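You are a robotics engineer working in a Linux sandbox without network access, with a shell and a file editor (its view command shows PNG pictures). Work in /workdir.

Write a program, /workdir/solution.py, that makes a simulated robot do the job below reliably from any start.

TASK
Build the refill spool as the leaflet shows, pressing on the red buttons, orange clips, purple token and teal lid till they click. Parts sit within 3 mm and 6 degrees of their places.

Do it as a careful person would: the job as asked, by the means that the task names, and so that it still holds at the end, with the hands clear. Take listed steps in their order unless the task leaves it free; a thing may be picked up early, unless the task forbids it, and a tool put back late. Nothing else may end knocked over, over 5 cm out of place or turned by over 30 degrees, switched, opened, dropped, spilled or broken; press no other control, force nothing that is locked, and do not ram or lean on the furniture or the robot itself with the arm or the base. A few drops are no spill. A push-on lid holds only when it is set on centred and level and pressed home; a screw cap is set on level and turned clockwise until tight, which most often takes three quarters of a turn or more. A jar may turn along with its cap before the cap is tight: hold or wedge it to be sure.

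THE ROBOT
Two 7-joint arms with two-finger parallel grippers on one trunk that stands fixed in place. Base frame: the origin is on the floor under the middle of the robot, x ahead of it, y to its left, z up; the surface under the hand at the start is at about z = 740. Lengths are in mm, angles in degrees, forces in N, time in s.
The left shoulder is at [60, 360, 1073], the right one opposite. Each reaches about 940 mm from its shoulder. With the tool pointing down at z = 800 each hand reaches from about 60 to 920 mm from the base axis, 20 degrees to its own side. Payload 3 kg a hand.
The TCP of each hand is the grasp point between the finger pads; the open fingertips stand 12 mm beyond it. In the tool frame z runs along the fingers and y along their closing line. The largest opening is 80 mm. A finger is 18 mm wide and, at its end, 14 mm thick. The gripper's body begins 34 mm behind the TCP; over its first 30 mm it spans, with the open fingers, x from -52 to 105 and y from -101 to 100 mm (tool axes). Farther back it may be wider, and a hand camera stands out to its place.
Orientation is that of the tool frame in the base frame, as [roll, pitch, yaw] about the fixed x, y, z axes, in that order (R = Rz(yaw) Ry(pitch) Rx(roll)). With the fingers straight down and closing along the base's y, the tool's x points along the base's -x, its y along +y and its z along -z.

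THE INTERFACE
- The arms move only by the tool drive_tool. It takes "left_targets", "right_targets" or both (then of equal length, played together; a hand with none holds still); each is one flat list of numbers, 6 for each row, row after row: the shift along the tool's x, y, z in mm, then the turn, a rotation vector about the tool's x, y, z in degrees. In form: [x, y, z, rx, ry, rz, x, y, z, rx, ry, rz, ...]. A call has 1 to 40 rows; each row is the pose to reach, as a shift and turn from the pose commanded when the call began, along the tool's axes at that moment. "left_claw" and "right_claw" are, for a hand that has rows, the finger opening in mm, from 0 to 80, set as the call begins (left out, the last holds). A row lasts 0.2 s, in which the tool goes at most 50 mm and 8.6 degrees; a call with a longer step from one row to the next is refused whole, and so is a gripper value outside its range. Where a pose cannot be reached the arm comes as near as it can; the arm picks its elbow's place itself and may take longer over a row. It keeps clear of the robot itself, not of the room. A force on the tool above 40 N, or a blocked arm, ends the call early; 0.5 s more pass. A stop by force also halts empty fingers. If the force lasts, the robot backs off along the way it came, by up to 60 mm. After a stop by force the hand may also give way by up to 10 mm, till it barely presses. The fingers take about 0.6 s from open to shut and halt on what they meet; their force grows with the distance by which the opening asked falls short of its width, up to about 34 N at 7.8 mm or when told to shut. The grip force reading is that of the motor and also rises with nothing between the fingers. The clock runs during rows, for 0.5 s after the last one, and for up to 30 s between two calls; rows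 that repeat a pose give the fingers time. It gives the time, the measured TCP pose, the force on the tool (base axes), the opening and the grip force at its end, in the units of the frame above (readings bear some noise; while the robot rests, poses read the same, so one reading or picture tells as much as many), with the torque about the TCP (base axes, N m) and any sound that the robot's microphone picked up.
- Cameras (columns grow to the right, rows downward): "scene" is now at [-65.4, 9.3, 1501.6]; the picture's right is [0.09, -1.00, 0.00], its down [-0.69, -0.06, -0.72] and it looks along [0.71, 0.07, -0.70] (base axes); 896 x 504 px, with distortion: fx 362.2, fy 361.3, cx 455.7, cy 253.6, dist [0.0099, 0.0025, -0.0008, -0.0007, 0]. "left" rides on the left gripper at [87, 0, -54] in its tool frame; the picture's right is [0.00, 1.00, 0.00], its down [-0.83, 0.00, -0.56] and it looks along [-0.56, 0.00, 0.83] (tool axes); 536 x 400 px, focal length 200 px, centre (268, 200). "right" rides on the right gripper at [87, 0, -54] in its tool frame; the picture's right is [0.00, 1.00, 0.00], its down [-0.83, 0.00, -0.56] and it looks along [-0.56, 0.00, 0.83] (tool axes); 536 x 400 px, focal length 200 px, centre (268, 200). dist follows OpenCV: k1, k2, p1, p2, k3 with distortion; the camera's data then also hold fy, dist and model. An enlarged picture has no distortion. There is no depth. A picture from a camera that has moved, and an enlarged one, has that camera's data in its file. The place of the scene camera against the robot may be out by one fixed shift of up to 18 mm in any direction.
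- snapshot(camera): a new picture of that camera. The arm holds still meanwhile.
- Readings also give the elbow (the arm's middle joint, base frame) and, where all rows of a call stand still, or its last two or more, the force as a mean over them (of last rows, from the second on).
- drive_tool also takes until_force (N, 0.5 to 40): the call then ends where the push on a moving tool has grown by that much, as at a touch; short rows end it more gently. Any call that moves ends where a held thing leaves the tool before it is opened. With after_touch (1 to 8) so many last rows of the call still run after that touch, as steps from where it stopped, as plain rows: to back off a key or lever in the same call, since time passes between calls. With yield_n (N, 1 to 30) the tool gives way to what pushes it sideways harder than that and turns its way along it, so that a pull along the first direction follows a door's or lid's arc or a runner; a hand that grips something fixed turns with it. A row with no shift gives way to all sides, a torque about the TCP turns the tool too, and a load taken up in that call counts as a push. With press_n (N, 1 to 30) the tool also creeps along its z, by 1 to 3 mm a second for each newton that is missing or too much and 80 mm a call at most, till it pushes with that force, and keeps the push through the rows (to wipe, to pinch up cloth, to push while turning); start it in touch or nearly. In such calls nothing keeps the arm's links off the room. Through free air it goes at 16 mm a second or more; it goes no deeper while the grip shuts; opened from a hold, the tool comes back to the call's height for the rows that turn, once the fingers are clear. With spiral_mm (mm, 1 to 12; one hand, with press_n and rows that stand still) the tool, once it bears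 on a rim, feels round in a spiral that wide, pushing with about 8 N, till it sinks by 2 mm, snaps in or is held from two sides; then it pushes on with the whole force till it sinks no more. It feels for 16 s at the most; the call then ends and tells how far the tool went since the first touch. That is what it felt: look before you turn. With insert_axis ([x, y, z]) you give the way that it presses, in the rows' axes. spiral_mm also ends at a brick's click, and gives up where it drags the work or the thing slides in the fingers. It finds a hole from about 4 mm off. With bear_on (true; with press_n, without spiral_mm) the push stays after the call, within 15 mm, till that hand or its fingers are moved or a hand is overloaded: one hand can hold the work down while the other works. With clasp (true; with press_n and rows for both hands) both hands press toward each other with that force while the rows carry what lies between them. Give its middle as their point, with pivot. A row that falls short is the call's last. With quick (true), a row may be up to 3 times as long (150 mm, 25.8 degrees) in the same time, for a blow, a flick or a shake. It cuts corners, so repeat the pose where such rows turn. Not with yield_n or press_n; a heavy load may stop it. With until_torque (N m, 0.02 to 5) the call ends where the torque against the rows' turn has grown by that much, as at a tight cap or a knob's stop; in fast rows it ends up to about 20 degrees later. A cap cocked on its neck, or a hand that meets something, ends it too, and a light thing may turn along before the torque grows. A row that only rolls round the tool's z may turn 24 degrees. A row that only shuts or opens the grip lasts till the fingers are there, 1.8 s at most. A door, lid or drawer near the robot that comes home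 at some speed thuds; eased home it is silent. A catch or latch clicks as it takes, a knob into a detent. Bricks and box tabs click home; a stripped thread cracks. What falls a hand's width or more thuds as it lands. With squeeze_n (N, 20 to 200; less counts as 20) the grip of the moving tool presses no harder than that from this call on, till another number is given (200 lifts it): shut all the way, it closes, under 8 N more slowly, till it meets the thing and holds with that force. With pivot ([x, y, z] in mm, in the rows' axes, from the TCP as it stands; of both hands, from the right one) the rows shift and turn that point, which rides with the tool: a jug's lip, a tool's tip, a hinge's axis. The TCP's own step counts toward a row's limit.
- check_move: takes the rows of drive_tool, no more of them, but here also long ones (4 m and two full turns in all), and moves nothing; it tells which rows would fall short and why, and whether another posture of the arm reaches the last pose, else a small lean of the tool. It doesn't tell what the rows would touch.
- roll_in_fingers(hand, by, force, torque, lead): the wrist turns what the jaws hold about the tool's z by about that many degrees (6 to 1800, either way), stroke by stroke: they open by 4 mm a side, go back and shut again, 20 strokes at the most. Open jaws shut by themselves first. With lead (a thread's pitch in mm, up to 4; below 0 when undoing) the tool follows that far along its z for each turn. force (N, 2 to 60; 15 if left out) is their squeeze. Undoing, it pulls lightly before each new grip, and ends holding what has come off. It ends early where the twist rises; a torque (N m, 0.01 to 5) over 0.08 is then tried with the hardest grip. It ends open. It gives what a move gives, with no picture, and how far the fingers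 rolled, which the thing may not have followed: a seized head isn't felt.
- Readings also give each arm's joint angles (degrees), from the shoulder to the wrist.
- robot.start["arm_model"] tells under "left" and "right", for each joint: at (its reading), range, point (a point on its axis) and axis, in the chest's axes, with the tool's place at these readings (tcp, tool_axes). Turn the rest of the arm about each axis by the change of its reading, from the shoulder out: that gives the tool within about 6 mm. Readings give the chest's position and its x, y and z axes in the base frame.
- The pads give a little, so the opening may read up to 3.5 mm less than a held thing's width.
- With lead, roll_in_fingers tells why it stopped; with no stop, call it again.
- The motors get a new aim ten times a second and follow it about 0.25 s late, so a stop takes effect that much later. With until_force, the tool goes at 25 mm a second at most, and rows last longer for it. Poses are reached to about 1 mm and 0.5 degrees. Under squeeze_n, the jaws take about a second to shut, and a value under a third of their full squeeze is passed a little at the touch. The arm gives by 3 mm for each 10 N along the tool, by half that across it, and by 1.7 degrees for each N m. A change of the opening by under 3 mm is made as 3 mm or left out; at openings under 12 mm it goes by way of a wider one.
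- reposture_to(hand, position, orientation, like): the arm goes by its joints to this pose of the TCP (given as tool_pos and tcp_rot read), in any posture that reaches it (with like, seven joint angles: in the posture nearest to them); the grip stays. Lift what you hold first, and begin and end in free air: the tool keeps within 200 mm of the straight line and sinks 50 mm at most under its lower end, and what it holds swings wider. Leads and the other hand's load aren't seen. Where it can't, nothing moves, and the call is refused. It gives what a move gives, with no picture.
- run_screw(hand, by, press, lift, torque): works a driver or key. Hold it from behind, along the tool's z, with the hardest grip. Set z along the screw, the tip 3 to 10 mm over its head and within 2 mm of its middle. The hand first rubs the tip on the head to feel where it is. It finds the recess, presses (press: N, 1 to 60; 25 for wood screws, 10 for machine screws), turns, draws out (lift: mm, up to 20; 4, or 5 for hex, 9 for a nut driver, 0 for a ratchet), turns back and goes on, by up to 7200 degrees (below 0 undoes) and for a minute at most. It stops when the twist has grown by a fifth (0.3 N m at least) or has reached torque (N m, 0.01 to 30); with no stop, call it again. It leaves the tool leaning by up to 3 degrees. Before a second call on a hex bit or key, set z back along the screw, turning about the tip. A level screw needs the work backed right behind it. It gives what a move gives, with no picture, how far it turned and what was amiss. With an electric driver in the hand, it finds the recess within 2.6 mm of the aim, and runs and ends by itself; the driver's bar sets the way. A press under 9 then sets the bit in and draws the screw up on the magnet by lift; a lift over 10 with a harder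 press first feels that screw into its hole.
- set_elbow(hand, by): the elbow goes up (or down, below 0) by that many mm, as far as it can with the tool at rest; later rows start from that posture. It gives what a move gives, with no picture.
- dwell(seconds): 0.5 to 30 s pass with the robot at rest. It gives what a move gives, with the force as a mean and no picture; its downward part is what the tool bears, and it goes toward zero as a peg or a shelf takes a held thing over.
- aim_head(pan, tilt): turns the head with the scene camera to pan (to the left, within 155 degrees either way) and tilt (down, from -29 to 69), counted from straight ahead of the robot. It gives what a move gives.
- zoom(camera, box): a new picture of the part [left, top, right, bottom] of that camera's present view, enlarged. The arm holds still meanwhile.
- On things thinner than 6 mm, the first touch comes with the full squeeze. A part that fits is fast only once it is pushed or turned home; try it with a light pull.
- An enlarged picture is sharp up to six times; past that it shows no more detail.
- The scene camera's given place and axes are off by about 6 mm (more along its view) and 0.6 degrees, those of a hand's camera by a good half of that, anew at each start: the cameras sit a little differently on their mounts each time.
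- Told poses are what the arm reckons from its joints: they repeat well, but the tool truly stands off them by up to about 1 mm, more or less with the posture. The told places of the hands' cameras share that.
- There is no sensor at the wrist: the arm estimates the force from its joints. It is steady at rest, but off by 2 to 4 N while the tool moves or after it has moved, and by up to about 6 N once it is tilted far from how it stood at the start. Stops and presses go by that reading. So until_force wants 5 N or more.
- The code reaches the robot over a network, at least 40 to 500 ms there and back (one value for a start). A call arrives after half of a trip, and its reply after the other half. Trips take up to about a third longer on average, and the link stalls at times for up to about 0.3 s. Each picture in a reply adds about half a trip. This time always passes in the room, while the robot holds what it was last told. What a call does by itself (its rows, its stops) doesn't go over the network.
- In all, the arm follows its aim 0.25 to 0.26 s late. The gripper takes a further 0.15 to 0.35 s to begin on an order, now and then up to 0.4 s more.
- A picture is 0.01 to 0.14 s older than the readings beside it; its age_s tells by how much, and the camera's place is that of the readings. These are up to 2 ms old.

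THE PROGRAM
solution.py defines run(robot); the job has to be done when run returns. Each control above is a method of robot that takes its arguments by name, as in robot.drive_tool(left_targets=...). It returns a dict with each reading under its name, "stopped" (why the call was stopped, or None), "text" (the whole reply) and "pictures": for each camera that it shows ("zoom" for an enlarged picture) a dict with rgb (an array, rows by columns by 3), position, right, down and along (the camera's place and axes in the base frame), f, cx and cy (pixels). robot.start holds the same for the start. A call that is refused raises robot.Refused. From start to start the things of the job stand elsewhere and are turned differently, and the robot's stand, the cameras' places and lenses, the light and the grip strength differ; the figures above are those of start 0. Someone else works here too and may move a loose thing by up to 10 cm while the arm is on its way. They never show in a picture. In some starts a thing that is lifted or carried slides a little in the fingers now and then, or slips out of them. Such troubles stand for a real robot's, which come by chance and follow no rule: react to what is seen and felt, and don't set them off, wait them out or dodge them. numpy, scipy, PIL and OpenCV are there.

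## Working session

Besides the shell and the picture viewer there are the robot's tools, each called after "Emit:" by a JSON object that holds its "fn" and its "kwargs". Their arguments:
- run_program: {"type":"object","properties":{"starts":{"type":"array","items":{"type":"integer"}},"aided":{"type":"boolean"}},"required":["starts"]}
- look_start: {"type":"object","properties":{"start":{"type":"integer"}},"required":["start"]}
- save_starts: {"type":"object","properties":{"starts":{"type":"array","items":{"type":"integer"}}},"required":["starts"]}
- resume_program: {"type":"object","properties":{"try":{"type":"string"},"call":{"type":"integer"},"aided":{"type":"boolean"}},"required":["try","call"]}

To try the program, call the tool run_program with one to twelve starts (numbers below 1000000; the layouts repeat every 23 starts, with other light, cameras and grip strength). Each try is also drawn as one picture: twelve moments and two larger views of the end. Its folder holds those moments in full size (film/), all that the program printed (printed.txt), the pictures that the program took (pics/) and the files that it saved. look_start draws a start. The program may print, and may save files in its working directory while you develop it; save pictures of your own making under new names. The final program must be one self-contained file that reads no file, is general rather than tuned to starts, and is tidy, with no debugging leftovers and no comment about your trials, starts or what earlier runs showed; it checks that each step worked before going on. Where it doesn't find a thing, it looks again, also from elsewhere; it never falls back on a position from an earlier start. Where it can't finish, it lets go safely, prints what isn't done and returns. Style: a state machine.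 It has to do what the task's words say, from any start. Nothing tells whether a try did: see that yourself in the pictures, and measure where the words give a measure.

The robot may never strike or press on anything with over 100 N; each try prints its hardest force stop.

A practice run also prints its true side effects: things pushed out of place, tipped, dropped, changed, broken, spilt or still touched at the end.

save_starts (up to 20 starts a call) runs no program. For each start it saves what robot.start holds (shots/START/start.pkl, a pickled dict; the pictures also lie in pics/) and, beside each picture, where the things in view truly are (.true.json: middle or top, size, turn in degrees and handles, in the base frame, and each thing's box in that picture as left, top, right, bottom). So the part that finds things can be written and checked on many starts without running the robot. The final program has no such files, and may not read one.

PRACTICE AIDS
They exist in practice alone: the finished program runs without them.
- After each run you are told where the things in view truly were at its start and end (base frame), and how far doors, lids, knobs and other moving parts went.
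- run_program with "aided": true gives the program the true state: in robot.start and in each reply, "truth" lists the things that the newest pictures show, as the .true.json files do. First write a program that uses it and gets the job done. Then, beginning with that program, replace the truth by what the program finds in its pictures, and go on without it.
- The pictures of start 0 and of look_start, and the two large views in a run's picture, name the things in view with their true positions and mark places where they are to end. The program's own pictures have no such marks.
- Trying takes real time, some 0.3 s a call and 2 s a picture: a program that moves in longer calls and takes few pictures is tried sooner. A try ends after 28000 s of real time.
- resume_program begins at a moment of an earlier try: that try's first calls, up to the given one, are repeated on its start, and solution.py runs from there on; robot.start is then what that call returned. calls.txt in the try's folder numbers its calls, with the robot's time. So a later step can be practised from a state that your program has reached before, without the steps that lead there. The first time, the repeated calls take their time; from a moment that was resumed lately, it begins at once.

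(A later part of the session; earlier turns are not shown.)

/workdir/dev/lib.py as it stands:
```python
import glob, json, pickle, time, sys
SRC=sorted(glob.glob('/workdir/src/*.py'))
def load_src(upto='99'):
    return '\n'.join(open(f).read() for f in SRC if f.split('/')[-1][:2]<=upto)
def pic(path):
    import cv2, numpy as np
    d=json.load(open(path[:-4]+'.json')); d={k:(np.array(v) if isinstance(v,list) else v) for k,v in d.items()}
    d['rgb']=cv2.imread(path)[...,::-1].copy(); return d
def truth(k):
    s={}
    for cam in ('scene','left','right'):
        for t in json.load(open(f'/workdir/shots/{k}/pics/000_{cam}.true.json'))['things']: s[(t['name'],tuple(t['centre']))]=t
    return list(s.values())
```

```bash
cd /workdir; cat src/50_bench.py
```

```text
# ---------------------------------------------------------------- the bench and the plans

LARGEST_FIRST = (COLLAR, COIL, SLEEVE, LID, CARTRIDGE, BUTTON, TOKEN, CLIP, STAVE)
FIT_LEANS = (0, 6, -6)
MOVE_LEANS = (0, 10, 20, 30, 40, 45, 50)


@dataclass(eq=False)
class Move:
    """One part to take somewhere: to a seat on the spool, or else to a spot on the table."""
    part: Part
    arm: Arm
    grip: Grip
    lean: float
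    goal: np.ndarray
    seat: Part = None
    cost: float = 0
    pitch: float = 0          # how much further the hand leans at the goal, to stand the part up

    def opening(self, spare):
        return min(80, self.grip.width + spare)

    def stance_at(self, at):
        """The tool's pose when it holds the part at a pose."""
        cos, sin, _ = heading(self.lean)
        yaw = at[3] + self.grip.yaw
        tips = place(vec(self.grip.x, self.grip.y, self.grip.tips), at)
        return stance(tips + spin(yaw) @ (-7 * sin, 0, FINGER_TIP * cos + 9 * abs(sin)), yaw, self.lean)

    def load(self, held):
        """The corners of the part in the frame of the tool, from its pose in the hand."""
        return place(self.part.kind.corners, held) @ tool_axes(0, self.lean)

    def landing(self, held):
        """The stance that rests the part at the goal, and how far it has to sink by itself there."""
        at = stance((0, 0, 0), self.goal[3] - held[3], self.lean + self.pitch)
        load = self.load(held) @ tool_axes(*at[3:]).T
        bottom = load[:, 2].min()
        short = max(0, bottom + 1.5 - hand_points(at, self.grip.width)[:, 2].min())
        middle = (load.min(0) + load.max(0)) / 2
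        return at + stance(self.goal[:3] - (*middle[:2], bottom - short), 0), short


class Bench:
    """What is known of the table and the things on it."""

    def __init__(self, arms):
        self.arms = arms
        self.table = 740.0
        self.border = None                  # the table top's outline
        self.others = np.empty((0, 4))      # columns of things that are no parts, like the leaflet
        self.base = None
        self.loose = []                     # parts that stand upright on the table
        self.strays = []                    # parts that are on their way, lost or toppled
        self.fitted = []                    # these two in the frame of the post flange
        self.seats = [Part(kind, seat.copy()) for kind, seats in LEAFLET for seat in seats]
        self.avoid = []                     # (arm, yaw) of grasps that came to nothing

    def spool(self, at=None, fitted=None):
        """The parts of the spool, in the base frame."""
        at = self.base.at if at is None else at
        return [Part(BASE, at)] + [Part(part.kind, compose(at, part.at))
                                   for part in (self.fitted if fitted is None else fitted)]

    def seats_for(self, kind):
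        return [seat for seat in self.seats if seat.kind is kind]

    def of_kind(self, kind):
        return [part for part in self.loose if part.kind is kind]

    def find_flanges(self, view):
        flanges = detect(view, BASE, 2, self.table, FLOATING)
        if len(flanges) < 2:
            raise Setback("the two flanges are not both in sight")
        view.clear[:] = 1
        fits = [orient(view, COLLAR, flange.at, FLOATING) for flange in flanges]
        collar = int(fits[1][0] > fits[0][0])
        flanges[collar] = Part(COLLAR, fits[collar][1])
        for flange in flanges:
            flange.at[:2] = view.on_level(view.project(flange.at[None, :3]), self.table)[0, :2]
            flange.at[2] = self.table
        self.base, self.loose = flanges[1 - collar], [flanges[collar]]
        self.base.at[3] = wrap(self.base.at[3] + 90, 90) - 90

    def take_stock(self, view):
        """Bring the loose parts up to date; one that is out of sight is taken to have stayed."""
        for part in self.spool():
            view.hide(part.solids(), 2)
        for kind in LARGEST_FIRST:
            unseen = []
            for part in self.of_kind(kind):
                quality, at = refine([view], kind, part.at, 4, UPRIGHT)
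                if quality > 0.6 and patch_scores(view, kind, at, np.zeros((1, 3)), 3)[0] > 0.5:
                    part.at = at
                    view.hide(part.solids())
                else:
                    unseen.append(part)
                    self.loose.remove(part)
            count = len(self.seats_for(kind)) - len(self.of_kind(kind))
            found = detect(view, kind, count, self.table) if count else []
            unseen = [old for old in unseen if all(norm((old.at - new.at)[:2]) > 15 for new in found)]
            self.loose += (found + unseen)[:count]

    def map_table(self, view):
        """Find the table's outline, and whatever stands on it that take_stock did not explain."""
        _, labels, stats, _ = cv2.connectedComponentsWithStats(view.mask("table"))
        top = (labels == 1 + stats[1:, cv2.CC_STAT_AREA].argmax()).astype(np.uint8)
        outline = cv2.convexHull(cv2.findNonZero(top))
        self.border = view.on_level(outline[:, 0], self.table)[:, :2].astype(np.float32)
        rest = cv2.fillConvexPoly(np.zeros_like(top), outline, 1) & ~top & view.clear
        count, labels = cv2.connectedComponents(cv2.morphologyEx(rest, cv2.MORPH_OPEN, np.ones((9, 9))))
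        self.others = np.empty((0, 4))
        for label in range(1, count):
            spots = view.on_level(np.argwhere(labels == label)[::7, ::-1], self.table)[:, :2]
            spots = np.unique(np.round(spots / 12) * 12, axis=0)
            top = self.table + min(np.ptp(spots, axis=0).max() + 12, 400)
            spots = spots[spots[:, 0] < WORK_AREA[1, 0] + 50]
            self.others = np.vstack([self.others, np.c_[spots, np.tile((8, top), (len(spots), 1))]])

    def obstacles(self, without=None, spool=None):
        """Columns of everything on the table, with a margin on what is not known exactly."""
        spool = self.spool() if spool is None else spool
        return np.vstack([self.others]
                         + [part.columns() for part in spool if without is not self.base]
                         + [part.columns() + (0, 0, 4, 1) for part in self.loose + self.strays
                            if part is not without])

    def free_spots(self, radius, obstacles):
        """Places on the table with room of that radius around them."""
        spots = block(*(np.arange(low, high, 15) for low, high in WORK_AREA.T), [self.table])
        spots = spots[gaps(spots, obstacles).min(1) > radius]
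        return spots[[cv2.pointPolygonTest(self.border, tuple(spot[:2]), True) > radius for spot in spots]]

    def effort(self, arm, at, opening, obstacles):
        """How awkward a stance is; infinite where the hand can't be."""
        if not arm.reaches(at):
            return np.inf
        gap = arm.clearance(at, opening, obstacles)
        if gap < 1:
            return np.inf
        return (max(0, 10 - gap) / 3 + max(0, arm.stretch(at) - 670) / 15
                + (arm.twist(at) / 90) ** 2 + abs(at[4]) / 3)

    def misgiving(self, arm, at):
        return sum(3 for other, yaw in self.avoid if other is arm and abs(wrap(yaw - at[3])) < 35)

    def handiest(self, points, yaws, obstacles):
        """The arm and the stance that put shut fingertips on one of the points most easily."""
        options = [(arm, stance(point + FINGER_TIP * UP, yaw))
                   for arm, point, yaw in product(self.arms, points, yaws)]
        return min(options, key=lambda option: self.effort(*option, 0, obstacles)
                   + norm((option[1] - self.base.at[:5])[:2]) / 100)

    def vantages(self, point, height, obstacles):
        """An arm and up to three stances of it that look at a point from different sides."""
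        arm = min(self.arms, key=lambda arm: norm(point - arm.shoulder))
        options, chosen = [], []
        for yaw in range(0, 360, 30):
            wanted = looking_at(point, yaw, height)
            at = arm.drawn_in(wanted)
            options.append((self.effort(arm, at, 80, obstacles) + norm(at - wanted) / 5
                            + 10 * screened(point[None], eye(at), obstacles)[0], at))
        for cost, at in sorted(options, key=lambda option: option[0]):
            if cost < np.inf and all(abs(wrap(at[3] - other[3])) > 70 for other in chosen):
                chosen.append(at)
        return arm, sorted(chosen[:3], key=arm.twist)

    def leads(self, view, stray):
        """Points at which the view shows the colour of a stray part, the nearest to it first."""
        kind, near = stray.kind, stray.middle()
        mask = unexplained(view, kind, self.spool() + self.loose, near)
        columns = np.vstack([self.top()] + [part.columns() for part in self.spool()])
        points = []
        for pixel in cv2.connectedComponentsWithStats(mask)[3][1:]:
            ray = np.vstack([view.on_level(pixel[None], self.table + z) for z in range(150, -1, -2)])
            point = ray[(gaps(ray, columns).min(1) < min(kind.radius, kind.height / 2)).argmax()]
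            if (cv2.pointPolygonTest(self.border, tuple(point[:2]), True) > -5
                    and all(norm(point - other) > kind.span for other in points)
                    and patch_middle(view, mask, kind, point) is not None):
                points.append(point)
        return sorted(points, key=lambda point: norm((point - near)[:2]))[:3]

    def top(self):
        """The table as a column."""
        return np.array([(0, 0, 1e4, self.table)])

    def seat_of(self, part, proud):
        """The open seat that a part sits in, standing no more than so proud of it, if any."""
        kind = part.kind
        for seat in self.seats_for(kind):
            off = relative_to(compose(self.base.at, seat.at), part.at)
            askew = abs(wrap(off[3], kind.symmetry)) if kind.oblong or kind.large else 0
            if norm(off[:2]) < 3 and -3 < off[2] < proud and max(askew, part.tilt()) < 5.5:
                return seat

    def best_move(self, part, goal, leans, seat=None):
        """The easiest way to take a part to a goal, turned any way that comes to the same."""
        kind = part.kind
        obstacles = self.obstacles(without=part)
        turns = range(0, 360, kind.symmetry or 15) if seat else (0,)
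        best, known = None, {}
        for arm, lean, grip in product(self.arms, leans, kind.grips if seat else kind.deep_grips):
            move = Move(part, arm, grip, lean, goal, seat)
            start = move.stance_at(part.at)
            taking = grip.cost + self.effort(arm, start, move.opening(16), obstacles)
            if taking == np.inf:
                continue
            taking += 2 * screened(part.at[None, :3], eye(start), obstacles)[0]
            taking += self.misgiving(arm, start)
            for yaw in turns:
                end = raised(move.stance_at(goal + pose(0, 0, 0, yaw)), kind.release if seat else 0)
                key = arm, grip.width, *np.round(arm.unwound(end))
                if key not in known:
                    known[key] = self.effort(arm, end, move.opening(10), obstacles)
                cost = taking + known[key] + abs(arm.unwound(end)[3] - arm.unwound(start)[3]) / 120
                if cost < (best.cost if best else np.inf):
                    best = Move(part, arm, grip, lean, goal + pose(0, 0, 0, yaw), seat, cost)
        return best

    def best_rescue(self, part):
        """A move that takes a stray part to a free spot, and stands it up as far as one grasp can."""
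        kind = part.kind
        obstacles = self.obstacles(without=part)
        spots = [spot for spot in self.free_spots(kind.span + 25, obstacles) if self.at_ease(spot)]
        spots.sort(key=lambda spot: norm(spot - part.middle()) - min(gaps(spot[None], obstacles).min(), 130))
        obstacles = np.vstack([obstacles, self.top()])
        options = []
        for arm, grip, lean in product(self.arms, part.level_grips(), range(-40, 56, 5)):
            move = Move(part, arm, grip, lean, part.at)
            start = move.stance_at(part.at)
            held = relative_to(pose(*start[:4]), part.at)
            axis = attitude(held)[:, 2] @ tool_axes(0, lean)
            if axis[2] > -0.99 if kind.large else move.load(held)[:, 2].min() < -31:
                continue
            taking = grip.cost + self.effort(arm, start, move.opening(16), obstacles) + self.misgiving(arm, start)
            for end_lean in range(-40, 66, 5) if taking < np.inf else ():
                move = Move(part, arm, grip, lean, part.at, pitch=end_lean - lean)
                tilt = np.degrees(np.arccos(np.clip(tool_axes(0, end_lean)[2] @ axis, -1, 1)))
                short = move.landing(held)[1]
                if short < 3:
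                    options.append((taking + tilt + abs(end_lean) / 3 + short, move, held))
        for _, move, held in sorted(options, key=lambda option: option[0])[:40]:
            ends = []
            for spot, yaw in product(spots[:60:5], range(0, 360, 30)):
                move.goal = pose(*spot, yaw)
                ends.append((self.effort(move.arm, move.landing(held)[0], move.opening(16), obstacles), move.goal))
            effort, move.goal = min(ends, key=lambda end: end[0], default=(np.inf, None))
            if effort < np.inf:
                return move

    def route(self, move, held, end):
        """Stances that carry a held part to the end one: low, and round other things if it can."""
        arm, corners = move.arm, move.load(held)
        start, end = arm.goal, arm.unwound(end)
        things = self.obstacles(without=move.part)
        things[len(self.others):, 2] += 8
        shares = np.linspace(0, 1, 25)
        straight = start + shares[:, None] * (end - start)
        aside = stance(heading(bearing(end - start) + 90), 0)
        options = []
        for bow, skew in product((0, 40, -40, 80, -80, 120, -120), (0, 30, -30)):
            way = straight + np.outer(bow * np.sin(np.pi * shares) + skew * np.sin(2 * np.pi * shares), aside)
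            risks = []
            for at in way:
                load = corners @ tool_axes(*at[3:]).T
                at[2] = self.table + 15 - load[:, 2].min()
                middle = (load.min(0) + load.max(0))[:2] / 2
                foot = vec(*at[:2] + middle, self.table + 15)
                near = things[norm(things[:, :2] - at[:2]) - things[:, 2] < 150]
                over = rise_over(foot[None], things, norm(load[:, :2] - middle).max()) + 15
                hand = rise_over(hand_points(at, move.grip.width), np.vstack([near, self.top()])) + 10
                brink = (cv2.pointPolygonTest(self.border, tuple(foot[:2]), True) < 45
                         or norm((foot - self.base.at[:3])[:2]) < 36)
                out_of_reach = not arm.reaches(raised(at, 40))
                at[2] += np.clip(max(over, hand), 0, 140)
                risks.append(1 + max(over, hand, 0) / 40 + 4 * (over > 0) + 15 * brink + 100 * out_of_reach)
            run = np.r_[0, np.cumsum(norm(np.diff(way[:, :2], axis=0)) + 0.1)]
            options.append((np.gradient(run) @ risks, way, run))
        _, way, run = min(options, key=lambda option: option[0])
        way[[0, -1], 2] = np.maximum(way[[0, -1], 2], (start[2], end[2]))
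        way[:, 2] = (way[:, 2] - np.maximum(abs(run - run[:, None]) - 20, 0)).max(1)
        return way

    def best_fit(self, parts, seats):
        """The easiest way to take one of the parts straight to one of the seats."""
        for leans in ((0,), FIT_LEANS):
            moves = [self.best_move(part, compose(self.base.at, seat.at), leans, seat)
                     for part in parts for seat in seats]
            if any(moves):
                return min(filter(None, moves), key=lambda move: move.cost)

    def can_fit_from(self, part, at, site):
        """Whether a part could be taken from that pose to one of its seats, with the spool at site."""
        trial = copy(self)
        moved = Part(part.kind, at)
        trial.base = Part(BASE, site)
        trial.loose = [other for other in self.loose if other is not part] + [moved]
        return bool(trial.best_fit([moved], trial.seats_for(part.kind)))

    def best_shift(self, part, site, away_from=None):
        """A move to a spot nearby that is off the spool's site, and from where the part can be fitted."""
        kind = part.kind
        spots = self.free_spots(kind.radius + 25, self.obstacles(without=part))
        keep_off = [(self.base.at, 113), (site, 128), (part.at, 20 - kind.radius)]
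        if away_from:
            keep_off.append((away_from.at, away_from.kind.radius + 75))
        for at, distance in keep_off:
            spots = spots[norm(spots[:, :2] - at[:2]) > distance + kind.radius]
        spots = [spot for spot in spots if self.at_ease(spot)]
        turns = (0, 45, -45, 90, -90) if kind.oblong else (0,)
        goals = [(norm(spot - part.at[:3]) + abs(yaw) / 3, pose(*spot, part.at[3] + yaw))
                 for spot in spots for yaw in turns]
        goals = [goal for _, goal in sorted(goals, key=lambda option: option[0])]
        for goal in goals[:30] + goals[30:900:10]:
            if all(self.can_fit_from(part, goal + pose(off, 0, 0, off), site) for off in (6, -6)):
                move = self.best_move(part, goal, MOVE_LEANS)
                if move:
                    return move

    def at_ease(self, spot):
        return any(arm.stretch(stance(spot + 30 * UP, 0)) < FULL_STRETCH - 25 for arm in self.arms)

    def best_clearing(self, part):
        """A move that takes the tallest close neighbour away from a part that can't be got at."""
        close = [other for other in self.loose if other is not part
                 and gaps(part.at[None, :3], other.columns()).min() < part.kind.radius + 50]
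        for other in sorted(close, key=lambda other: -other.kind.height):
            move = self.best_shift(other, self.base.at, away_from=part)
            if move:
                return move

    def in_the_way(self, site):
        """The loose parts that would be under the spool there, or too near it to be taken."""
        return [part for part in self.loose
                if gaps(site[None, :3], part.columns()).min() < 88 + (6 if part.kind.height > 15 else 24)]

    def best_site(self):
        """Where to build: each seat in reach of its part's arm, with little to clear away."""
        def trouble(site):
            far = 0
            for seat in self.seats:
                sides = {part.at[1] < -120 for part in self.of_kind(seat.kind)}
                arm = self.arms[sides == {True}]
                far += arm.stretch(stance(raised(compose(site, seat.at), 20)[:3], 0)) > FULL_STRETCH - 3
            moved = norm((site - self.base.at)[:4])
            return (2 * far + sum(0.5 + part.kind.radius / 10 for part in self.in_the_way(site))
                    + moved / 150 + (moved > 0))

        spots = self.free_spots(100, np.vstack([self.others, [(0, 0, 0, 0)]]))
        spots = spots[norm(spots - self.base.at[:3]) < 160]
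        yaws = self.base.at[3] + vec(0, -15, 15, 30)
        return min([self.base.at] + [pose(*spot, yaw) for spot in spots for yaw in yaws], key=trouble)
```

```bash
cd /workdir; cat src/60_job.py
```

```text
# ---------------------------------------------------------------- the job

MOST_SETBACKS = 12
PUSHES = (15, 22, 22, 30, 30, 38, 38)       # newtons, in the order in which they are tried


class State(Enum):
    MEASURE = auto()
    SURVEY = auto()
    PLAN = auto()
    PICK = auto()
    SET_DOWN = auto()
    FIT = auto()
    PRESS = auto()
    CHECK = auto()
    RECOVER = auto()
    GIVE_UP = auto()
    DONE = auto()


class Job:
    def __init__(self, robot):
        self.robot = robot
        self.arms = [Arm(robot, "left"), Arm(robot, "right")]
        self.bench = Bench(self.arms)
        self.scene_mount = np.zeros(6)
        self.calibrated = False
        self.site = None
        self.move = None
        self.held = None
        self.first_seen = None
        self.clicks_before = 0
        self.proud = 0
        self.setbacks = 0

    def run(self):
        state = State.MEASURE
        while state is not State.DONE:
            try:
                state = getattr(self, state.name.lower())()
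            except (Setback, self.robot.Refused) as setback:
                print("Setback:", setback)
                state = State.RECOVER

    # -- looking

    def park(self):
        for arm in self.arms:
            arm.park(self.bench.table + 170)

    def scene(self):
        """The whole table as the scene camera sees it, with the arms out of the way."""
        self.park()
        whole = self.robot.start["pictures"]["scene"]
        (near, right), (far, left) = WORK_AREA + [[20, 20], [-40, -20]]
        middle = (left + right) / 2
        boxes = [zoom_box(whole, block((near, far), sides, self.bench.table + vec(0, 60)))
                 for sides in ((middle - 10, left), (right, middle + 10))]
        return mosaic([self.robot.zoom(camera="scene", box=box)["pictures"]["zoom"] for box in boxes],
                      self.scene_mount)

    @staticmethod
    def close_up(arm, part, reach):
        levels = (0,) if part.kind.radius > 80 else (0, part.kind.height)
        return arm.picture(place(turned(*((part.kind.radius + reach, z) for z in levels)), part.at))

    def look_from(self, arm, part, yaw, height):
        """Bring the hand's camera to look down on a large part, from the side toward yaw."""
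        at = stance(part.at[:3] + height * UP + (0.68 * (height + 54) - 87) * heading(yaw), yaw)
        arm.travel(arm.drawn_in(at), self.bench.table + 130)

    def measure_spool(self, arm, reach=10):
        """Fix the spool's pose from where the hand is."""
        bench = self.bench
        kind = assembly(bench.fitted)
        level = 50 if any(part.kind is COLLAR for part in bench.fitted) else 0
        view = arm.picture(ring(88 + reach, level) + bench.base.at[:3])
        if self.held is not None:
            view.hide(Part(self.move.part.kind, self.in_hand()).solids(), 6)
        quality, at = locate(view, kind, bench.base.at, reach)
        if quality < 0.4:
            raise Setback("the spool is not where it was seen")
        bench.base.at = at
        return view

    # -- holding

    def in_hand(self):
        """The pose of the part that is held."""
        return compose(pose(*self.move.arm.point, self.move.arm.yaw), self.held)

    def stance_to_put(self, at):
        """The tool's pose that has the held part at a pose."""
        yaw = at[3] - self.held[3]
        return stance(at[:3] - spin(yaw) @ self.held[:3], yaw, self.move.lean)

    def view_of_hold(self):
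        """A view of the held part, in the frame of the hand."""
        move, arm = self.move, self.move.arm
        if abs(arm.width - move.grip.width) > 4:
            raise Setback(f"the {move.part.kind.name} is not between the fingers")
        view = self.close_up(arm, Part(move.part.kind, self.in_hand()), 8)
        view.reframe(arm.point, arm.axes @ tool_axes(0, move.lean).T)
        return view

    def check_hold(self):
        """See that the part sits between the fingers as it did, or allow for a level slide."""
        kind, view = self.move.part.kind, self.view_of_hold()
        stayed = Match(view, kind, self.first_seen, 6).quality(self.first_seen)
        quality, now = refine([view], kind, self.first_seen, 4, (3, 0.5, 3, 3, 0, 3))
        slid = (now - self.first_seen) * (quality > stayed + 0.25)
        if max(quality, stayed) < 0.4 or abs(slid[5]) > 2:
            raise Setback(f"the {kind.name} has slid in the fingers")
        self.held[:4] += slid[:4]

    # -- the states

    def measure(self):
        """Find the flanges, feel the table's height, and calibrate the three cameras on them."""
        bench = self.bench
        view = self.scene()
        bench.find_flanges(view)
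        flanges = [bench.base] + bench.of_kind(COLLAR)
        seen = [(sighting(view, flange, 10)[0], flange) for flange in flanges]
        self.scene_mount = calibrate(seen, self.scene_mount, (15, 15, 15, 0.5, 0.5, 0.5), (5, 5, 0, 5, 0, 0))[0]
        bench.take_stock(view)
        bench.map_table(view)
        self.feel_table()
        for arm, flange in zip(self.arms, flanges):
            flange.at[2] = bench.table
            toward = bearing(arm.shoulder - flange.at[:3])
            sightings = []
            for yaw, height in ((0, 180), (70, 130), (0, 110), (-70, 130)):
                self.look_from(arm, flange, toward + yaw, height)
                reach = 20 if sightings else 45
                match, at = sighting(self.close_up(arm, flange, reach), flange, reach)
                flange.at[[0, 1, 3]] = at[[0, 1, 3]]
                sightings.append((match, flange))
            arm.mount, quality = calibrate(sightings, arm.mount, (8, 8, 8, 0.5, 0.5, 0.5), UPRIGHT)
            if quality < 0.5:
                raise Setback(f"the {arm.side} camera's pictures do not agree")
            self.park()
        self.scene_mount = calibrate(seen, np.zeros(6), (15, 15, 15, 0.5, 0.5, 0.5), np.zeros(6))[0]
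        bench.loose = flanges[1:]
        self.calibrated = True
        return State.SURVEY

    def feel_table(self):
        bench = self.bench
        obstacles = bench.obstacles() + (0, 0, 25, 0)
        options = [(bench.effort(arm, at, 0, obstacles), arm, at) for arm in self.arms
                   for at in (stance(spot + FINGER_TIP * UP, 180) for spot in bench.free_spots(35, obstacles)[::3])]
        _, arm, at = min(options, key=lambda option: option[0] + norm((option[2] - bench.base.at[:5])[:2]) / 100)
        arm.travel(raised(at, 30), bench.table + 170, opening=0)
        if not arm.lower(at[2] - 25, step=2):
            raise Setback("the table is not where it should be")
        bench.table = arm.point[2] - FINGER_TIP
        arm.go(raised(arm.goal, 30))
        arm.go(raised(arm.goal, 120), opening=80)
        if arm is not self.arms[0]:
            self.park()

    def survey(self):
        bench = self.bench
        view = self.scene()
        kind = assembly(bench.fitted)
        quality, at = locate(view, kind, bench.base.at, 8)
        if quality < 0.4:
            quality, at = orient(view, kind, search(view, kind, bench.base.at, 115, 4)[1])
        if quality < 0.4:
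            raise Setback("the spool is not in sight")
        if norm((at - bench.base.at)[:4]) > 4:
            bench.base.at = at
        bench.take_stock(view)
        bench.map_table(view)
        return State.PLAN

    def plan(self):
        bench = self.bench
        if not bench.seats:
            return State.DONE
        if not bench.fitted:
            if self.site is None:
                self.site = bench.best_site()
            if norm((self.site - bench.base.at)[:2]) > 5:
                blockers = bench.in_the_way(self.site)
                self.move = (bench.best_shift(blockers[0], self.site) if blockers
                             else bench.best_move(bench.base, self.site, MOVE_LEANS))
                return State.PICK if self.move else State.GIVE_UP
        kind = bench.seats[0].kind
        parts = bench.of_kind(kind)
        self.move = bench.best_fit(parts, bench.seats_for(kind))
        for part in parts:
            self.move = self.move or bench.best_shift(part, bench.base.at) or bench.best_clearing(part)
        if self.move and self.move.seat:
            self.move.seat.at[3] = self.move.goal[3] - bench.base.at[3]
        return State.PICK if self.move else State.GIVE_UP

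    def pick(self):
        bench, move = self.bench, self.move
        arm, part, kind = move.arm, move.part, move.part.kind
        large = kind.radius > 50
        if large and move.seat:
            self.look_from(arm, bench.base, bearing(arm.shoulder - bench.base.at[:3]), 170)
            self.measure_spool(arm)
        over = raised(move.stance_at(part.at), 150 if large else 75)
        arm.travel(over, bench.table + 130, move.opening(16))
        quality, at = locate(self.close_up(arm, part, 14), kind, part.at, 12)
        if quality < 0.5:
            bench.loose = [other for other in bench.loose if other is not part]
            raise Setback(f"the {kind.name} is not where it was seen")
        part.at = at
        grasp = move.stance_at(at)
        arm.go(raised(grasp, kind.height - move.grip.tips + 12))
        if not screened(at[None, :3], eye(arm.goal), bench.obstacles(without=part))[0]:
            quality, now = refine([self.close_up(arm, part, 8)], kind, at, 2, (2, 2, 0, 2, 0, 0))
            if quality < 0.3 or norm((now - at)[:2]) > 3:
                raise Setback(f"the {kind.name} has been moved")
        if arm.lower(grasp[2]):
            raise Setback(f"the fingers met something over the {kind.name}")
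        arm.settle()
        arm.set_fingers(0)
        self.held = pose(*(at[:3] - arm.point) @ spin(arm.yaw), at[3] - arm.yaw)
        self.held[1] = ((at[:3] - grasp[:3]) @ spin(grasp[3]))[1]
        if kind.oblong:
            self.held[3] = -move.grip.yaw
        quality, seen = refine([self.view_of_hold()], kind, self.held, 2, (2, 0.3, 1, 0.5, 0, 2))
        self.first_seen = seen if quality > 0.5 else self.held.copy()
        return State.FIT if move.seat else State.SET_DOWN

    def carry(self, to):
        """Take the held part to a pose."""
        move, arm = self.move, self.move.arm
        end = self.stance_to_put(to)
        way = self.bench.route(move, self.held, end)
        step = 20 if move.part.kind in (COIL, STAVE) else 30
        arm.go(way[0], step=step)
        arm.follow(way[1:], step=step)
        if arm.goal[2] > end[2] + 1:
            arm.go(end, step=step)

    def let_go(self):
        move, arm = self.move, self.move.arm
        arm.set_fingers(move.opening(10))
        self.held = None
        arm.go(raised(arm.goal, 40), step=20)

    def set_down(self):
        move, arm = self.move, self.move.arm
        self.carry(raised(move.goal, 15))
        arm.lower(self.stance_to_put(move.goal)[2] - 0.5, step=2)
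        move.part.at = pose(*self.in_hand()[:2], self.bench.table, self.in_hand()[3])
        self.let_go()
        return State.SURVEY

    def seated(self):
        """The pose that the part of the present move has in its seat."""
        return compose(self.bench.base.at, self.move.seat.at)

    def fit(self):
        move, arm, kind = self.move, self.move.arm, self.move.part.kind
        small = kind.radius < 50
        self.carry(raised(self.seated(), kind.entry + (18 if small else 10)))
        self.check_hold()
        if small:
            self.measure_spool(arm)
        home = self.stance_to_put(self.seated())
        enough = home[2] + (kind.entry / 2 if kind.clicks else kind.entry - 12 if kind.release else 1.5)
        arm.go(stance((*home[:2], arm.goal[2]), *home[3:]))
        self.clicks_before = arm.clicks
        for shift in [vec(0, 0, 0), *ring(1, 0, 4), *ring(2, 0, 6)]:
            arm.go(raised(home, kind.entry + 4) + stance(shift, 0))
            arm.lower(home[2] + kind.release - 3, force=10, step=2)
            if kind.clicks and arm.point[2] > enough:
                arm.feel_round(3)
            self.proud = arm.point[2] - home[2]
            if arm.point[2] < enough:
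                for force in PUSHES[:4]:
                    if kind.clicks and arm.clicks == self.clicks_before:
                        arm.push(force)
                self.let_go()
                return State.PRESS if kind.clicks or kind.release else State.CHECK
            arm.go(raised(arm.goal, 5))
        raise Setback(f"the {kind.name} does not go into its place")

    def press(self):
        """Press on the part with shut fingers, till it clicks or is felt to be home."""
        arm, kind = self.move.arm, self.move.part.kind
        at = self.seated()
        top = at[:3] + kind.height * UP + kind.press_radius * heading(bearing(arm.point - at[:3]))
        home = stance(top + FINGER_TIP * UP, *arm.goal[3:])
        arm.go(raised(home, self.proud + 10), opening=0)
        arm.lower(home[2] - 8, step=2)

        def is_home():
            return arm.point[2] < home[2] + 3 and (arm.clicks > self.clicks_before or not kind.clicks)

        for force in PUSHES:
            if not is_home():
                arm.push(force)
        done, proud = is_home(), arm.point[2] - home[2]
        arm.go(raised(arm.goal, 30), step=20)
        if not done or proud < -3:
            raise Setback(f"the {kind.name} is not home: {proud:.1f} mm")
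        return State.CHECK

    def check(self):
        """Look at the part in its seat."""
        bench, move, arm, kind = self.bench, self.move, self.move.arm, self.move.part.kind
        others = np.vstack([part.columns() for part in bench.spool()])
        bench.loose.remove(move.part)
        bench.seats.remove(move.seat)
        bench.fitted.append(move.seat)
        over = stance(raised(self.seated(), kind.height + (75 if kind.radius < 50 else 130))[:3], arm.goal[3])
        arm.go(arm.drawn_in(over), opening=80)
        self.measure_spool(arm)
        view = self.close_up(arm, Part(kind, self.seated()), 8)
        view.screens = others
        refine([view], kind, self.seated(), 3, (3, 3, 0, 6, 0, 0))
        return State.SURVEY

    def recover(self):
        """Draw the hands up from whatever they met, and put back a part that is still held."""
        self.setbacks += 1
        if self.setbacks > MOST_SETBACKS + 3:
            return State.GIVE_UP
        for arm in self.arms:
            arm.read(self.robot.dwell(seconds=0.5))
            arm.resume()
        move = self.move
        if self.held is not None and abs(move.arm.width - move.grip.width) > 4:
            self.held = None
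            move.arm.set_fingers(move.opening(16))
        if self.held is not None:
            self.move = Move(move.part, move.arm, move.grip, move.lean, move.part.at)
            return State.SET_DOWN
        if self.setbacks > MOST_SETBACKS:
            return State.GIVE_UP
        return State.SURVEY if self.calibrated else State.MEASURE

    def give_up(self):
        print("Not done:", ", ".join(seat.kind.name for seat in self.bench.seats))
        return State.DONE


def run(robot):
    Job(robot).run()
```

```bash
cd /workdir; ls dev runs; cat dev/build.py dev/wrap.py dev/ed.py; cat dev/x_topple.py; cat dev/lg.sh dev/sb.sh
```

```text
dev:
ba1.py
ba2.py
ba3.py
base0.py
build.py
cals0.pkl
cams_collar.pkl
cams_post.pkl
chk.py
ed.py
exp_park.py
hold.py
lg.sh
lib.py
meas.py
mont.py
mv.py
ov.py
press.py
rv.py
sb.sh
st.py
t1.py
t2.py
t3.py
t_mask.py
t_plan.py
t_scene.py
t_stray.py
wrap.py
x_topple.py
x_twist.py

runs:
001_start0
003_start0
004_start0
005_start0
006_start0
007_start0
007_start1
007_start10
007_start11
007_start2
007_start3
007_start4
007_start5
007_start6
007_start7
007_start8
007_start9
008_start0
009_start0
010_start0
011_start0
012_start0
013_start0
014_start0
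015_start0
016_start0
017_start0
018_start0
018_start1
018_start5
018_start6
019_start10
019_start11
019_start2
019_start3
019_start4
019_start6
019_start7
019_start8
019_start9
020_start10
020_start11
020_start23
020_start24
020_start26
020_start28
020_start4
020_start7
021_start11
022_start46
022_start47
022_start49
"""python3 dev/build.py [clean | dev [run_dir call]]"""
exec(open('/workdir/dev/lib.py').read())
src=''.join(open(f).read() for f in SRC)
if sys.argv[1:2]!=['clean']:
    blob=None
    if len(sys.argv)>3:
        d=pickle.load(open(f'{sys.argv[2]}/state_{sys.argv[3]}.pkl','rb'))[1]
        whole=pickle.load(open('/workdir/shots/%s/start.pkl'%sys.argv[4],'rb'))['pictures']['scene'] if len(sys.argv)>4 else pickle.load(open('/workdir/shots/%d/start.pkl'%int(sys.argv[2].split('start')[1].split('_')[0]),'rb'))['pictures']['scene']
        blob=pickle.dumps((d,{k:v for k,v in whole.items() if k!='rgb'},int(sys.argv[3])))
    src+=open('/workdir/dev/wrap.py').read()+f'\n_RESUME = {blob!r}\n'
import os
if os.environ.get('X'): src+=open(os.environ['X']).read()
open('/workdir/solution.py','w').write(src)
compile(src,'solution.py','exec'); print('built',len(src.split('\n')),'lines')


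# ======================= development only =======================
import pickle as _pk, time as _tm, traceback as _tb, sys as _sys
np.set_printoptions(precision=2, suppress=True, linewidth=200)
_LOG = open("log.txt", "w")
def _log(*a):
    print(*a, file=_LOG, flush=True)

def _strip(r):
    r = dict(r)
    if "pictures" in r:
        r["pictures"] = {k: {a: b for a, b in v.items() if a != "rgb"} for k, v in r["pictures"].items()}
    return r

class _Recorder:
    def __init__(s, robot):
        s.robot, s.start, s.Refused, s.n, s.t = robot, robot.start, robot.Refused, 0, 0
        s.f = open("rec.pkl", "wb"); _pk.dump(("start", {}, _strip(robot.start)), s.f)
        if _RESUME:
            s.n = _pk.loads(_RESUME)[2]
            for _ in range(s.n): _pk.dump(("start", {}, _strip(robot.start)), s.f)
    def __getattr__(s, name):
        def call(**k):
            r = getattr(s.robot, name)(**k); s.n += 1
            _pk.dump((name, k, _strip(r)), s.f); s.f.flush()
            s.t = r.get("t", s.t)
            if name == "zoom": _log(f"    #{s.n} zoom", k["camera"], k["box"])
            else:
                side = "left" if "left_targets" in k or k.get("hand") == "left" else "right"
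                extra = [l for l in r["text"].split("\n") if not l.startswith(("t:", "left", "right", "chest", "head", "stops so"))]
                _log(f"    #{s.n} t{s.t:.0f} {side[0]} n{len(k.get(side + '_targets', [])) // 6}", {a: b for a, b in k.items() if "targets" not in a} or "",
                     np.array(r[side + "_tool_pos"]), "yaw%.1f" % r[side + "_tcp_rot"][2], "F", np.array(r[side + "_contact_force"]), "w", r[side + "_width"], "el%.0f" % r[side + "_elbow"][2], " ".join(extra).replace("the force on the tool changed by as much as was asked", "FORCE")[:330])
            return r
        return call

def _trace(owner, name, show):
    fn = getattr(owner, name) if isinstance(owner, type) else owner[name]
    def wrapped(*a, **k):
        t = _tm.process_time(); r = fn(*a, **k); msg = show(a, r)
        if msg: _log(f"  {name}:", msg, "(%.1fs)" % (_tm.process_time() - t) if _tm.process_time() - t > 1 else "")
        return r
    setattr(owner, name, wrapped) if isinstance(owner, type) else owner.__setitem__(name, wrapped)

def _fmt_move(m):
    return m and f"{m.part.kind.name} {m.part.at[:4]} {m.arm.side} grip({m.grip.yaw},{m.grip.x:.0f},{m.grip.y:.0f}) lean {m.lean} -> {m.goal[:4]} seat={m.seat is not None} cost {m.cost:.1f}"
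_trace(globals(), "orient", lambda a, r: f"{a[1].name} q{r[0]:.2f} {r[1][:4]}")
_trace(globals(), "locate", lambda a, r: _sys._getframe(2).f_code.co_name not in ("orient", "<listcomp>", "<genexpr>") and f"{a[1].name} q{r[0]:.2f} {r[1][:4]} d {(r[1] - a[2])[:4]}")
_trace(globals(), "refine", lambda a, r: _sys._getframe(2).f_code.co_name not in ("orient", "locate", "<genexpr>", "take_stock") and f"{a[1].name} q{r[0]:.2f} {r[1]} d {(r[1] - a[2])}")
_trace(globals(), "calibrate", lambda a, r: f"{r[0]} q{r[1]:.2f} {[p.at[:4] for p in dict.fromkeys(p for _, p in a[0])]}")
_trace(Bench, "take_stock", lambda a, r: " ".join(f"{p.kind.name.split()[-1][:4]}({p.at[0]:.0f},{p.at[1]:.0f},{p.at[3]:.0f})" for p in a[0].loose))
_trace(Bench, "best_site", lambda a, r: f"{r[:4]}")
_trace(Bench, "map_table", lambda a, r: f"{len(a[0].others)} tops {np.unique(a[0].others[:, 3] - a[0].table)}")
_trace(Job, "plan", lambda a, r: f"{r} {_fmt_move(a[0].move)}")
_quality = Match.quality
def _q(m, at):
    q = _quality(m, at)
    if _sys._getframe(1).f_code.co_name == "check_hold": _log(f"  stayed: q{q:.2f}")
    return q
Match.quality = _q
_trace(Job, "fit", lambda a, r: f"proud {a[0].proud:.1f}")
_trace(Bench, "route", lambda a, r: f"lift {(r[::3, 2] + a[2][2] - a[0].table).round()} len {norm(np.diff(r[:, :2], axis=0)).sum():.0f} of {norm((r[-1] - r[0])[:2]):.0f}")
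_trace(Job, "feel_table", lambda a, r: f"{a[0].bench.table:.2f}")
def _state(name):
    fn = getattr(Job, name)
    def wrapped(job):
        _log(f"== {name} #{job.robot.n} t{job.robot.t:.0f} {job.move.part.kind.name if job.move else ''}")
        if name in ("survey", "pick", "fit"):
            _pk.dump((name, _freeze(job)), open(f"state_{job.robot.n}.pkl", "wb"))
        try: return fn(job)
        except Setback as e:
            _log("  SETBACK", e); raise
    setattr(Job, name, wrapped)
def _freeze(job):
    b = job.bench; P = lambda ps: [(p.kind.name, p.at) for p in ps]
    return dict(table=b.table, border=b.border, others=b.others, base=b.base.at, loose=P(b.loose), fitted=P(b.fitted), seats=P(b.seats), scene=job.scene_mount, site=job.site,
                arms=[(a.mount, a.aim, a.goal) for a in job.arms])
def _thaw(job, d):
    K = {k.name: k for k in LARGEST_FIRST}; P = lambda ps: [Part(K[n], at) for n, at in ps]; b = job.bench
    b.table, b.border, b.others, b.base = d["table"], d["border"], d["others"], Part(BASE, d["base"])
    b.loose, b.fitted, b.seats = P(d["loose"]), P(d["fitted"]), P(d["seats"]); job.scene_mount, job.site = d["scene"], d["site"]
    for p in b.fitted + b.seats: p.at[2] = dict(LEAFLET)[p.kind][0][2]
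    for a, (m, aim, goal) in zip(job.arms, d["arms"]): a.mount, a.aim, a.goal = m, aim, goal
for _s in State:
    if _s is not State.DONE: _state(_s.name.lower())

def run(robot):
    job = Job(_Recorder(robot))
    try:
        if _RESUME:
            d, whole, _ = _pk.loads(_RESUME)
            job.robot.start = dict(robot.start, pictures={"scene": dict(whole, rgb=np.empty((504, 896, 3)))})
            _thaw(job, d); job.measure = lambda: State.SURVEY; job.calibrated = True
        job.run()
    except Exception:
        _log(_tb.format_exc()); print(_tb.format_exc()[-900:])
    print("fitted", len(job.bench.fitted), "of 16")
    _log("END t", job.robot.t, "cpu", _tm.process_time())
def sub(f,a,b):
    f={'b':'src/10_basics.py','p':'src/20_parts.py','v':'src/30_vision.py','a':'src/40_arm.py','B':'src/50_bench.py','j':'src/60_job.py','w':'dev/wrap.py'}.get(f,f)
    s=open('/workdir/'+f).read(); assert s.count(a)==1,(f,s.count(a),a); open('/workdir/'+f,'w').write(s.replace(a,b))
def between(f,a,z,b):
    """replace from a up to (not including) z"""
    f={'b':'src/10_basics.py','p':'src/20_parts.py','v':'src/30_vision.py','a':'src/40_arm.py','B':'src/50_bench.py','j':'src/60_job.py','w':'dev/wrap.py'}.get(f,f)
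    s=open('/workdir/'+f).read(); assert s.count(a)==1,(f,s.count(a),a); i=s.index(a); k=s.index(z,i+1); open('/workdir/'+f,'w').write(s[:i]+b+s[k:])

_rng = np.random.default_rng(int(_tm.time() * 1000) % 99991)
def _truth(job, kind, known):
    job.park()
    t = job.robot.zoom(camera="scene", box=[200, 120, 760, 435])["truth"]
    t = t["things"] if isinstance(t, dict) else t
    name = "colour token" if kind is TOKEN else kind.name
    return [x for x in t if x["name"] == name]
def _plan(job):
    b = job.bench
    used = []
    for kind in (BUTTON, TOKEN, CLIP, STAVE, BUTTON, LID, CLIP, CARTRIDGE, SLEEVE, STAVE, BUTTON):
        try:
            spots = b.free_spots(55, np.vstack([b.obstacles(), *used]))
            moves = [m for p in b.of_kind(kind) for m in [b.best_move(p, p.at, (-20,)) or b.best_move(p, p.at, (0, 30, 45))] if m]
            if not moves: _log("no move", kind.name); continue
            m = job.move = min(moves, key=lambda m: m.cost); a = m.arm
            job.pick()
            lean = _rng.choice([70, 100, 125])
            ok = [(s, stance(s + (110 if lean < 90 else 190) * UP, bearing(s - a.shoulder) + (70 if a.side == "left" else -70), lean)) for s in spots]
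            ok = [(s, at) for s, at in ok if a.stretch(at) < 680 and 640 < s[0] < 820 and s[1] * a.shoulder[1] > 0]
            spot, at = ok[_rng.integers(len(ok))]
            a.travel(stance(at[:3], at[3], m.lean), b.table + 190)
            try: a.go(at)
            except Setback as e: _log("short", e); a.resume()
            a.set_fingers(80); job.held = None
            b.loose.remove(m.part)
            a.go(raised(stance(at[:3], at[3], 0), 40))
            t = _truth(job, kind, None)
            if not t: _log("unseen", kind.name); continue
            t = min(t, key=lambda x: norm(np.array(x["centre"]) - spot))
            c = np.array(t["centre"]); used.append([(c[0], c[1], 25, b.table + 60)])
            _log("TRUTH", job.robot.n, t)
            job.scene()
            for yaw in (0, 70, -70):
                job.look_from(a, Part(kind, pose(*c)), bearing(a.shoulder - c) + yaw, b.table + 130 - c[2])
                a.picture(c + block((-45, 45), (-45, 45), (-20, 20))); _log("VIEW", job.robot.n, kind.name)
            job.park()
        except (Setback, ValueError) as e:
            _log("fail", kind.name, e)
            for a in job.arms: a.resume(); a.set_fingers(80)
            job.held = None; job.park()
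    return State.DONE
Job.plan = _plan
#!/bin/bash
# usage: lg.sh run [from-regex [n]]
f=$(ls -d /workdir/runs/$1*)/log.txt
sed -e 's/; the commanded pose now lies on the row.s line, as far along as the tool got//' -e 's/stopped in row/stop/' -e "s/'until_force'/uf/" -e "s/'left_claw'/claw/" -e "s/'right_claw'/claw/" -e 's/  */ /g' -e 's/ el[0-9]* / /' $f | grep -v "zoom\|take_stock\|map_table\|stance_to_put" | awk -v r="${2:-.}" -v n="${3:-60}" '$0~r{p=1} p&&n-->0' | cut -c1-${W:-170}
#!/bin/bash
# usage: sb.sh run_dir [before] [after] : the log round each setback
f=/workdir/runs/$1/log.txt
sed -e 's/; the commanded pose now lies on the row.s line, as far along as the tool got//' -e 's/stopped in row/stop/' -e "s/'until_force'/uf/" -e "s/'left_claw'/claw/" -e "s/'right_claw'/claw/" -e 's/  */ /g' $f | grep -v "zoom\|take_stock\|map_table\|stance_to_put" | grep -B${2:-8} -A${3:-0} "${P:-SETBACK}" | cut -c1-${W:-200}
```

```bash
cd /workdir; cat dev/t_stray.py dev/rv.py dev/st.py dev/chk.py; ls runs/020_start4 | head; cat runs/020_start4/calls.txt | head -20
```

```text
exec(open('/workdir/dev/rv.py').read())
ims=[]
for run in sys.argv[1:]:
    R=Run(run); L=open(R.d+'/log.txt').read()
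    for blk in L.split('TRUTH ')[1:]:
        t=eval(blk[blk.index('{'):blk.index('\n')]); vs=re.findall(r'VIEW (\d+) (.*)',blk)
        if len(vs)<3 or t['centre'][2]<700: continue
        kind=KINDS[vs[0][1]]; views=[R.view(int(n)) for n,_ in vs]; c=np.array(t['centre'])+(5,-4,3)
        t0=time.time(); seen=[]
        for v in views:
            p=patches(v,kind,[],c)
            if len(p): seen.append((v,p[norm(p-v.project(c)).argmin()]))
        mid=triangulate(*zip(*seen),c)
        fits=sorted(resting_poses(views,kind,mid),key=lambda f:-evidence(views,kind,f[1])); q,at=fits[0]
        ax=attitude(at)[:,2]; other=[evidence(views,kind,f[1])/evidence(views,kind,at) for f in fits if attitude(f[1])[:,2]@ax<0.7]
        print(kind.name[-8:],t['tilt'],'mid err',mid-t['centre'],'| q%.2f other %.2f'%(q,max(other,default=0)),'tilt %.0f'%np.degrees(np.arccos(ax[2])),'err',place(kind.middle,at)-t['centre'],'%.1fs'%(time.time()-t0))
        im=overlay(views[0],[(kind,at)],None); h=int(kind.radius*1.6*views[0].pixels_per_mm(mid))+5; u,w=views[0].project(mid).astype(int)
        ims.append(cv2.resize(im[max(w-h,0):w+h,max(u-h,0):u+h],(300,300)))
side_by_side(ims,'/tmp/o.png',6)
# helpers to replay views of a run
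exec(open('/workdir/dev/lib.py').read())
exec(load_src('55'))
import os, re
np.set_printoptions(precision=2, suppress=True, linewidth=200)
KINDS={k.name:k for k in LARGEST_FIRST}
class Run:
    def __init__(s, d):
        s.d=glob.glob(f'/workdir/runs/{d}*')[0] if not os.path.isdir(d) else d
        s.rec=[]; f=open(s.d+'/rec.pkl','rb')
        while True:
            try: s.rec.append(pickle.load(f))
            except Exception: break
        files=sorted(glob.glob(s.d+'/pics/*_zoom.png'),key=lambda p:int(os.path.basename(p).split('_')[0]))
        zs=[i for i,r in enumerate(s.rec) if r[0]=='zoom']
        s.files=dict(zip(zs,files[len(files)-len(zs):]))
        s.states={int(re.findall(r'state_(\d+)',p)[0]):p for p in glob.glob(s.d+'/state_*.pkl')}
    def state(s,n):
        ks=[k for k in s.states if k<=n] or [min(s.states)]
        return pickle.load(open(s.states[max(ks)],'rb'))[1]
    def tool(s,n,side):
        for i in range(n,-1,-1):
            r=s.rec[i][2]
            if side+'_tool_pos' in r:
                return np.array(r[side+'_tool_pos'],float), Rotation.from_euler('xyz',r[side+'_tcp_rot'],degrees=True).as_matrix(), r[side+'_width']
    def view(s,n):
        cam=s.rec[n][1]['camera']; st=s.state(n); p=pic(s.files[n])
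        if cam=='scene':
            n0=n if n+1<len(s.rec) and s.rec[n+1][0]=='zoom' and s.rec[n+1][1]['camera']=='scene' else n-1
            return mosaic([pic(s.files[n0]),pic(s.files[n0+1])],st['scene'])
        point,axes,w=s.tool(n,cam)
        v=View(p,st['arms'][cam=='right'][0])
        v.hide([f@axes.T+point for f in finger_points(w)],4)
        return v
def overlay(v,items,out,scale=1,crop=None):
    im=np.clip(v.rgb,0,255).astype(np.uint8).copy()
    im[v.clear==0]=(im[v.clear==0]*0.7+(0,50,0)).astype(np.uint8)
    im=cv2.resize(im,None,fx=scale,fy=scale,interpolation=cv2.INTER_CUBIC)
    for kind,at in items:
        pts,nor,t=edges(v,kind,at); m=Match(v,kind,at,2); near=m.good.copy(); near[near]=abs(m.misses(at))<max(1,0.4*v.pixels_per_mm(at[:3]))
        for p,g in zip(v.project(place(pts,at)),near):
            cv2.circle(im,tuple(np.round((p+.5)*scale*16-8).astype(int)),24,(0,255,0) if g else (255,255,0),-1,cv2.LINE_AA,4)
    if crop is not None: im=im[crop[1]*scale:crop[3]*scale,crop[0]*scale:crop[2]*scale]
    if out: cv2.imwrite(out,im[...,::-1])
    return im
def side_by_side(ims,out,cols=2):
    h=max(i.shape[0] for i in ims); w=max(i.shape[1] for i in ims)
    ims=[np.pad(i,((0,h-i.shape[0]),(0,w-i.shape[1]),(0,0))) for i in ims]
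    ims+= [np.zeros_like(ims[0])]*(-len(ims)%cols)
    cv2.imwrite(out,np.vstack([np.hstack(ims[i:i+cols]) for i in range(0,len(ims),cols)])[...,::-1])
def fits_in_log(R,name):
    """(call, pose, state) of the hand-camera fits of a kind in a run's log"""
    L=open(R.d+'/log.txt').read().split('\n'); out=[]; state=''
    for i,l in enumerate(L):
        if l.startswith('=='): state=l.split()[1]
        m=re.match(r'\s+#(\d+) zoom (left|right)',L[i-1])
        if m and re.match(r'\s+(locate|refine): '+name,l):
            a,d=[np.array(x.split(),float) for x in re.findall(r'\[([^\]]*)\]',l)[:2]]
            out.append((int(m.group(1)),np.r_[a,0,0][:6],np.r_[d,0,0][:6],state))
    return out
def soft(v,k,at):
    m=Match(v,k,at,0.8*v.pixels_per_mm(at[:3])); s=np.zeros(len(m.good)); s[m.good]=np.exp(-0.5*(m.misses(at)/max(0.6,0.25*v.pixels_per_mm(at[:3])))**2)
    return share(s,m.clear)
def fit_params(K,p,steps,cases,rounds=3):
    p=list(p)
    def score(p):
        k=K(*p); return np.mean([soft(v,k,refine([v],k,at,1,sp)[1]) for v,at,sp in cases])
    best=score(p); print('start',best)
    for r in range(rounds):
        for i,s in enumerate(steps):
            for sg in (1,-1):
                while s:
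                    q=list(p); q[i]+=sg*s/2**r; sc=score(q)
                    if sc>best+1e-4: best,p=sc,q
                    else: break
        print(best,np.array(p))
    return p
# load a job from a state file:  job=load(run,call)
exec(open('/workdir/dev/rv.py').read()); exec(open('/workdir/src/60_job.py').read())
_w=open('/workdir/dev/wrap.py').read(); exec(_w[_w.index('def _thaw'):_w.index('for _s in State')]); exec(_w[_w.index('def _fmt_move'):_w.index('_trace(globals(), "orient"')])
class _R: pass
def load(run,call,name=None):
    R=Run(run); r=_R(); r.start=R.rec[0][2]; job=Job(r); _thaw(job,R.state(call)); return job
import sys,re,glob,numpy as np
for d in sys.argv[1:]:
  for f in sorted(glob.glob(f'/workdir/runs/{d}*/log.txt')):
    st=''; out=[]
    for l in open(f):
        if l.startswith('=='): st=l.split()[1]
        m=re.match(r'\s+refine: (.*) q([\d.]+) \[(.*)\] d \[(.*)\]',l)
        if m and st=='check':
            dd=np.array(m.group(4).split(),float); n=m.group(1).split()[-1][:4]
            out.append(f" | {n} {float(m.group(2))*100:.0f} {np.hypot(dd[0],dd[1]):.1f}"+(f",{dd[3]:.1f}" if n in('stav','coil','flan','clip') else ''))
    print(f.split('/')[-2][4:],''.join(out))
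calls.txt
film
film.png
log.txt
pics
printed.txt
rec.pkl
solution.py
state_109.pkl
state_113.pkl
1 3.1 s drive_tool
2 6.3 s drive_tool
3 6.6 s zoom
4 7.0 s zoom
5 15.7 s drive_tool
6 17.8 s drive_tool
7 22.2 s drive_tool
8 23.7 s drive_tool
9 25.3 s drive_tool
10 27.3 s drive_tool
11 28.9 s drive_tool
12 32.2 s drive_tool
13 36.2 s drive_tool
14 36.5 s zoom
15 40.1 s drive_tool
16 40.4 s zoom
17 44.1 s drive_tool
18 45.7 s drive_tool
19 46.0 s zoom
20 47.8 s drive_tool
```

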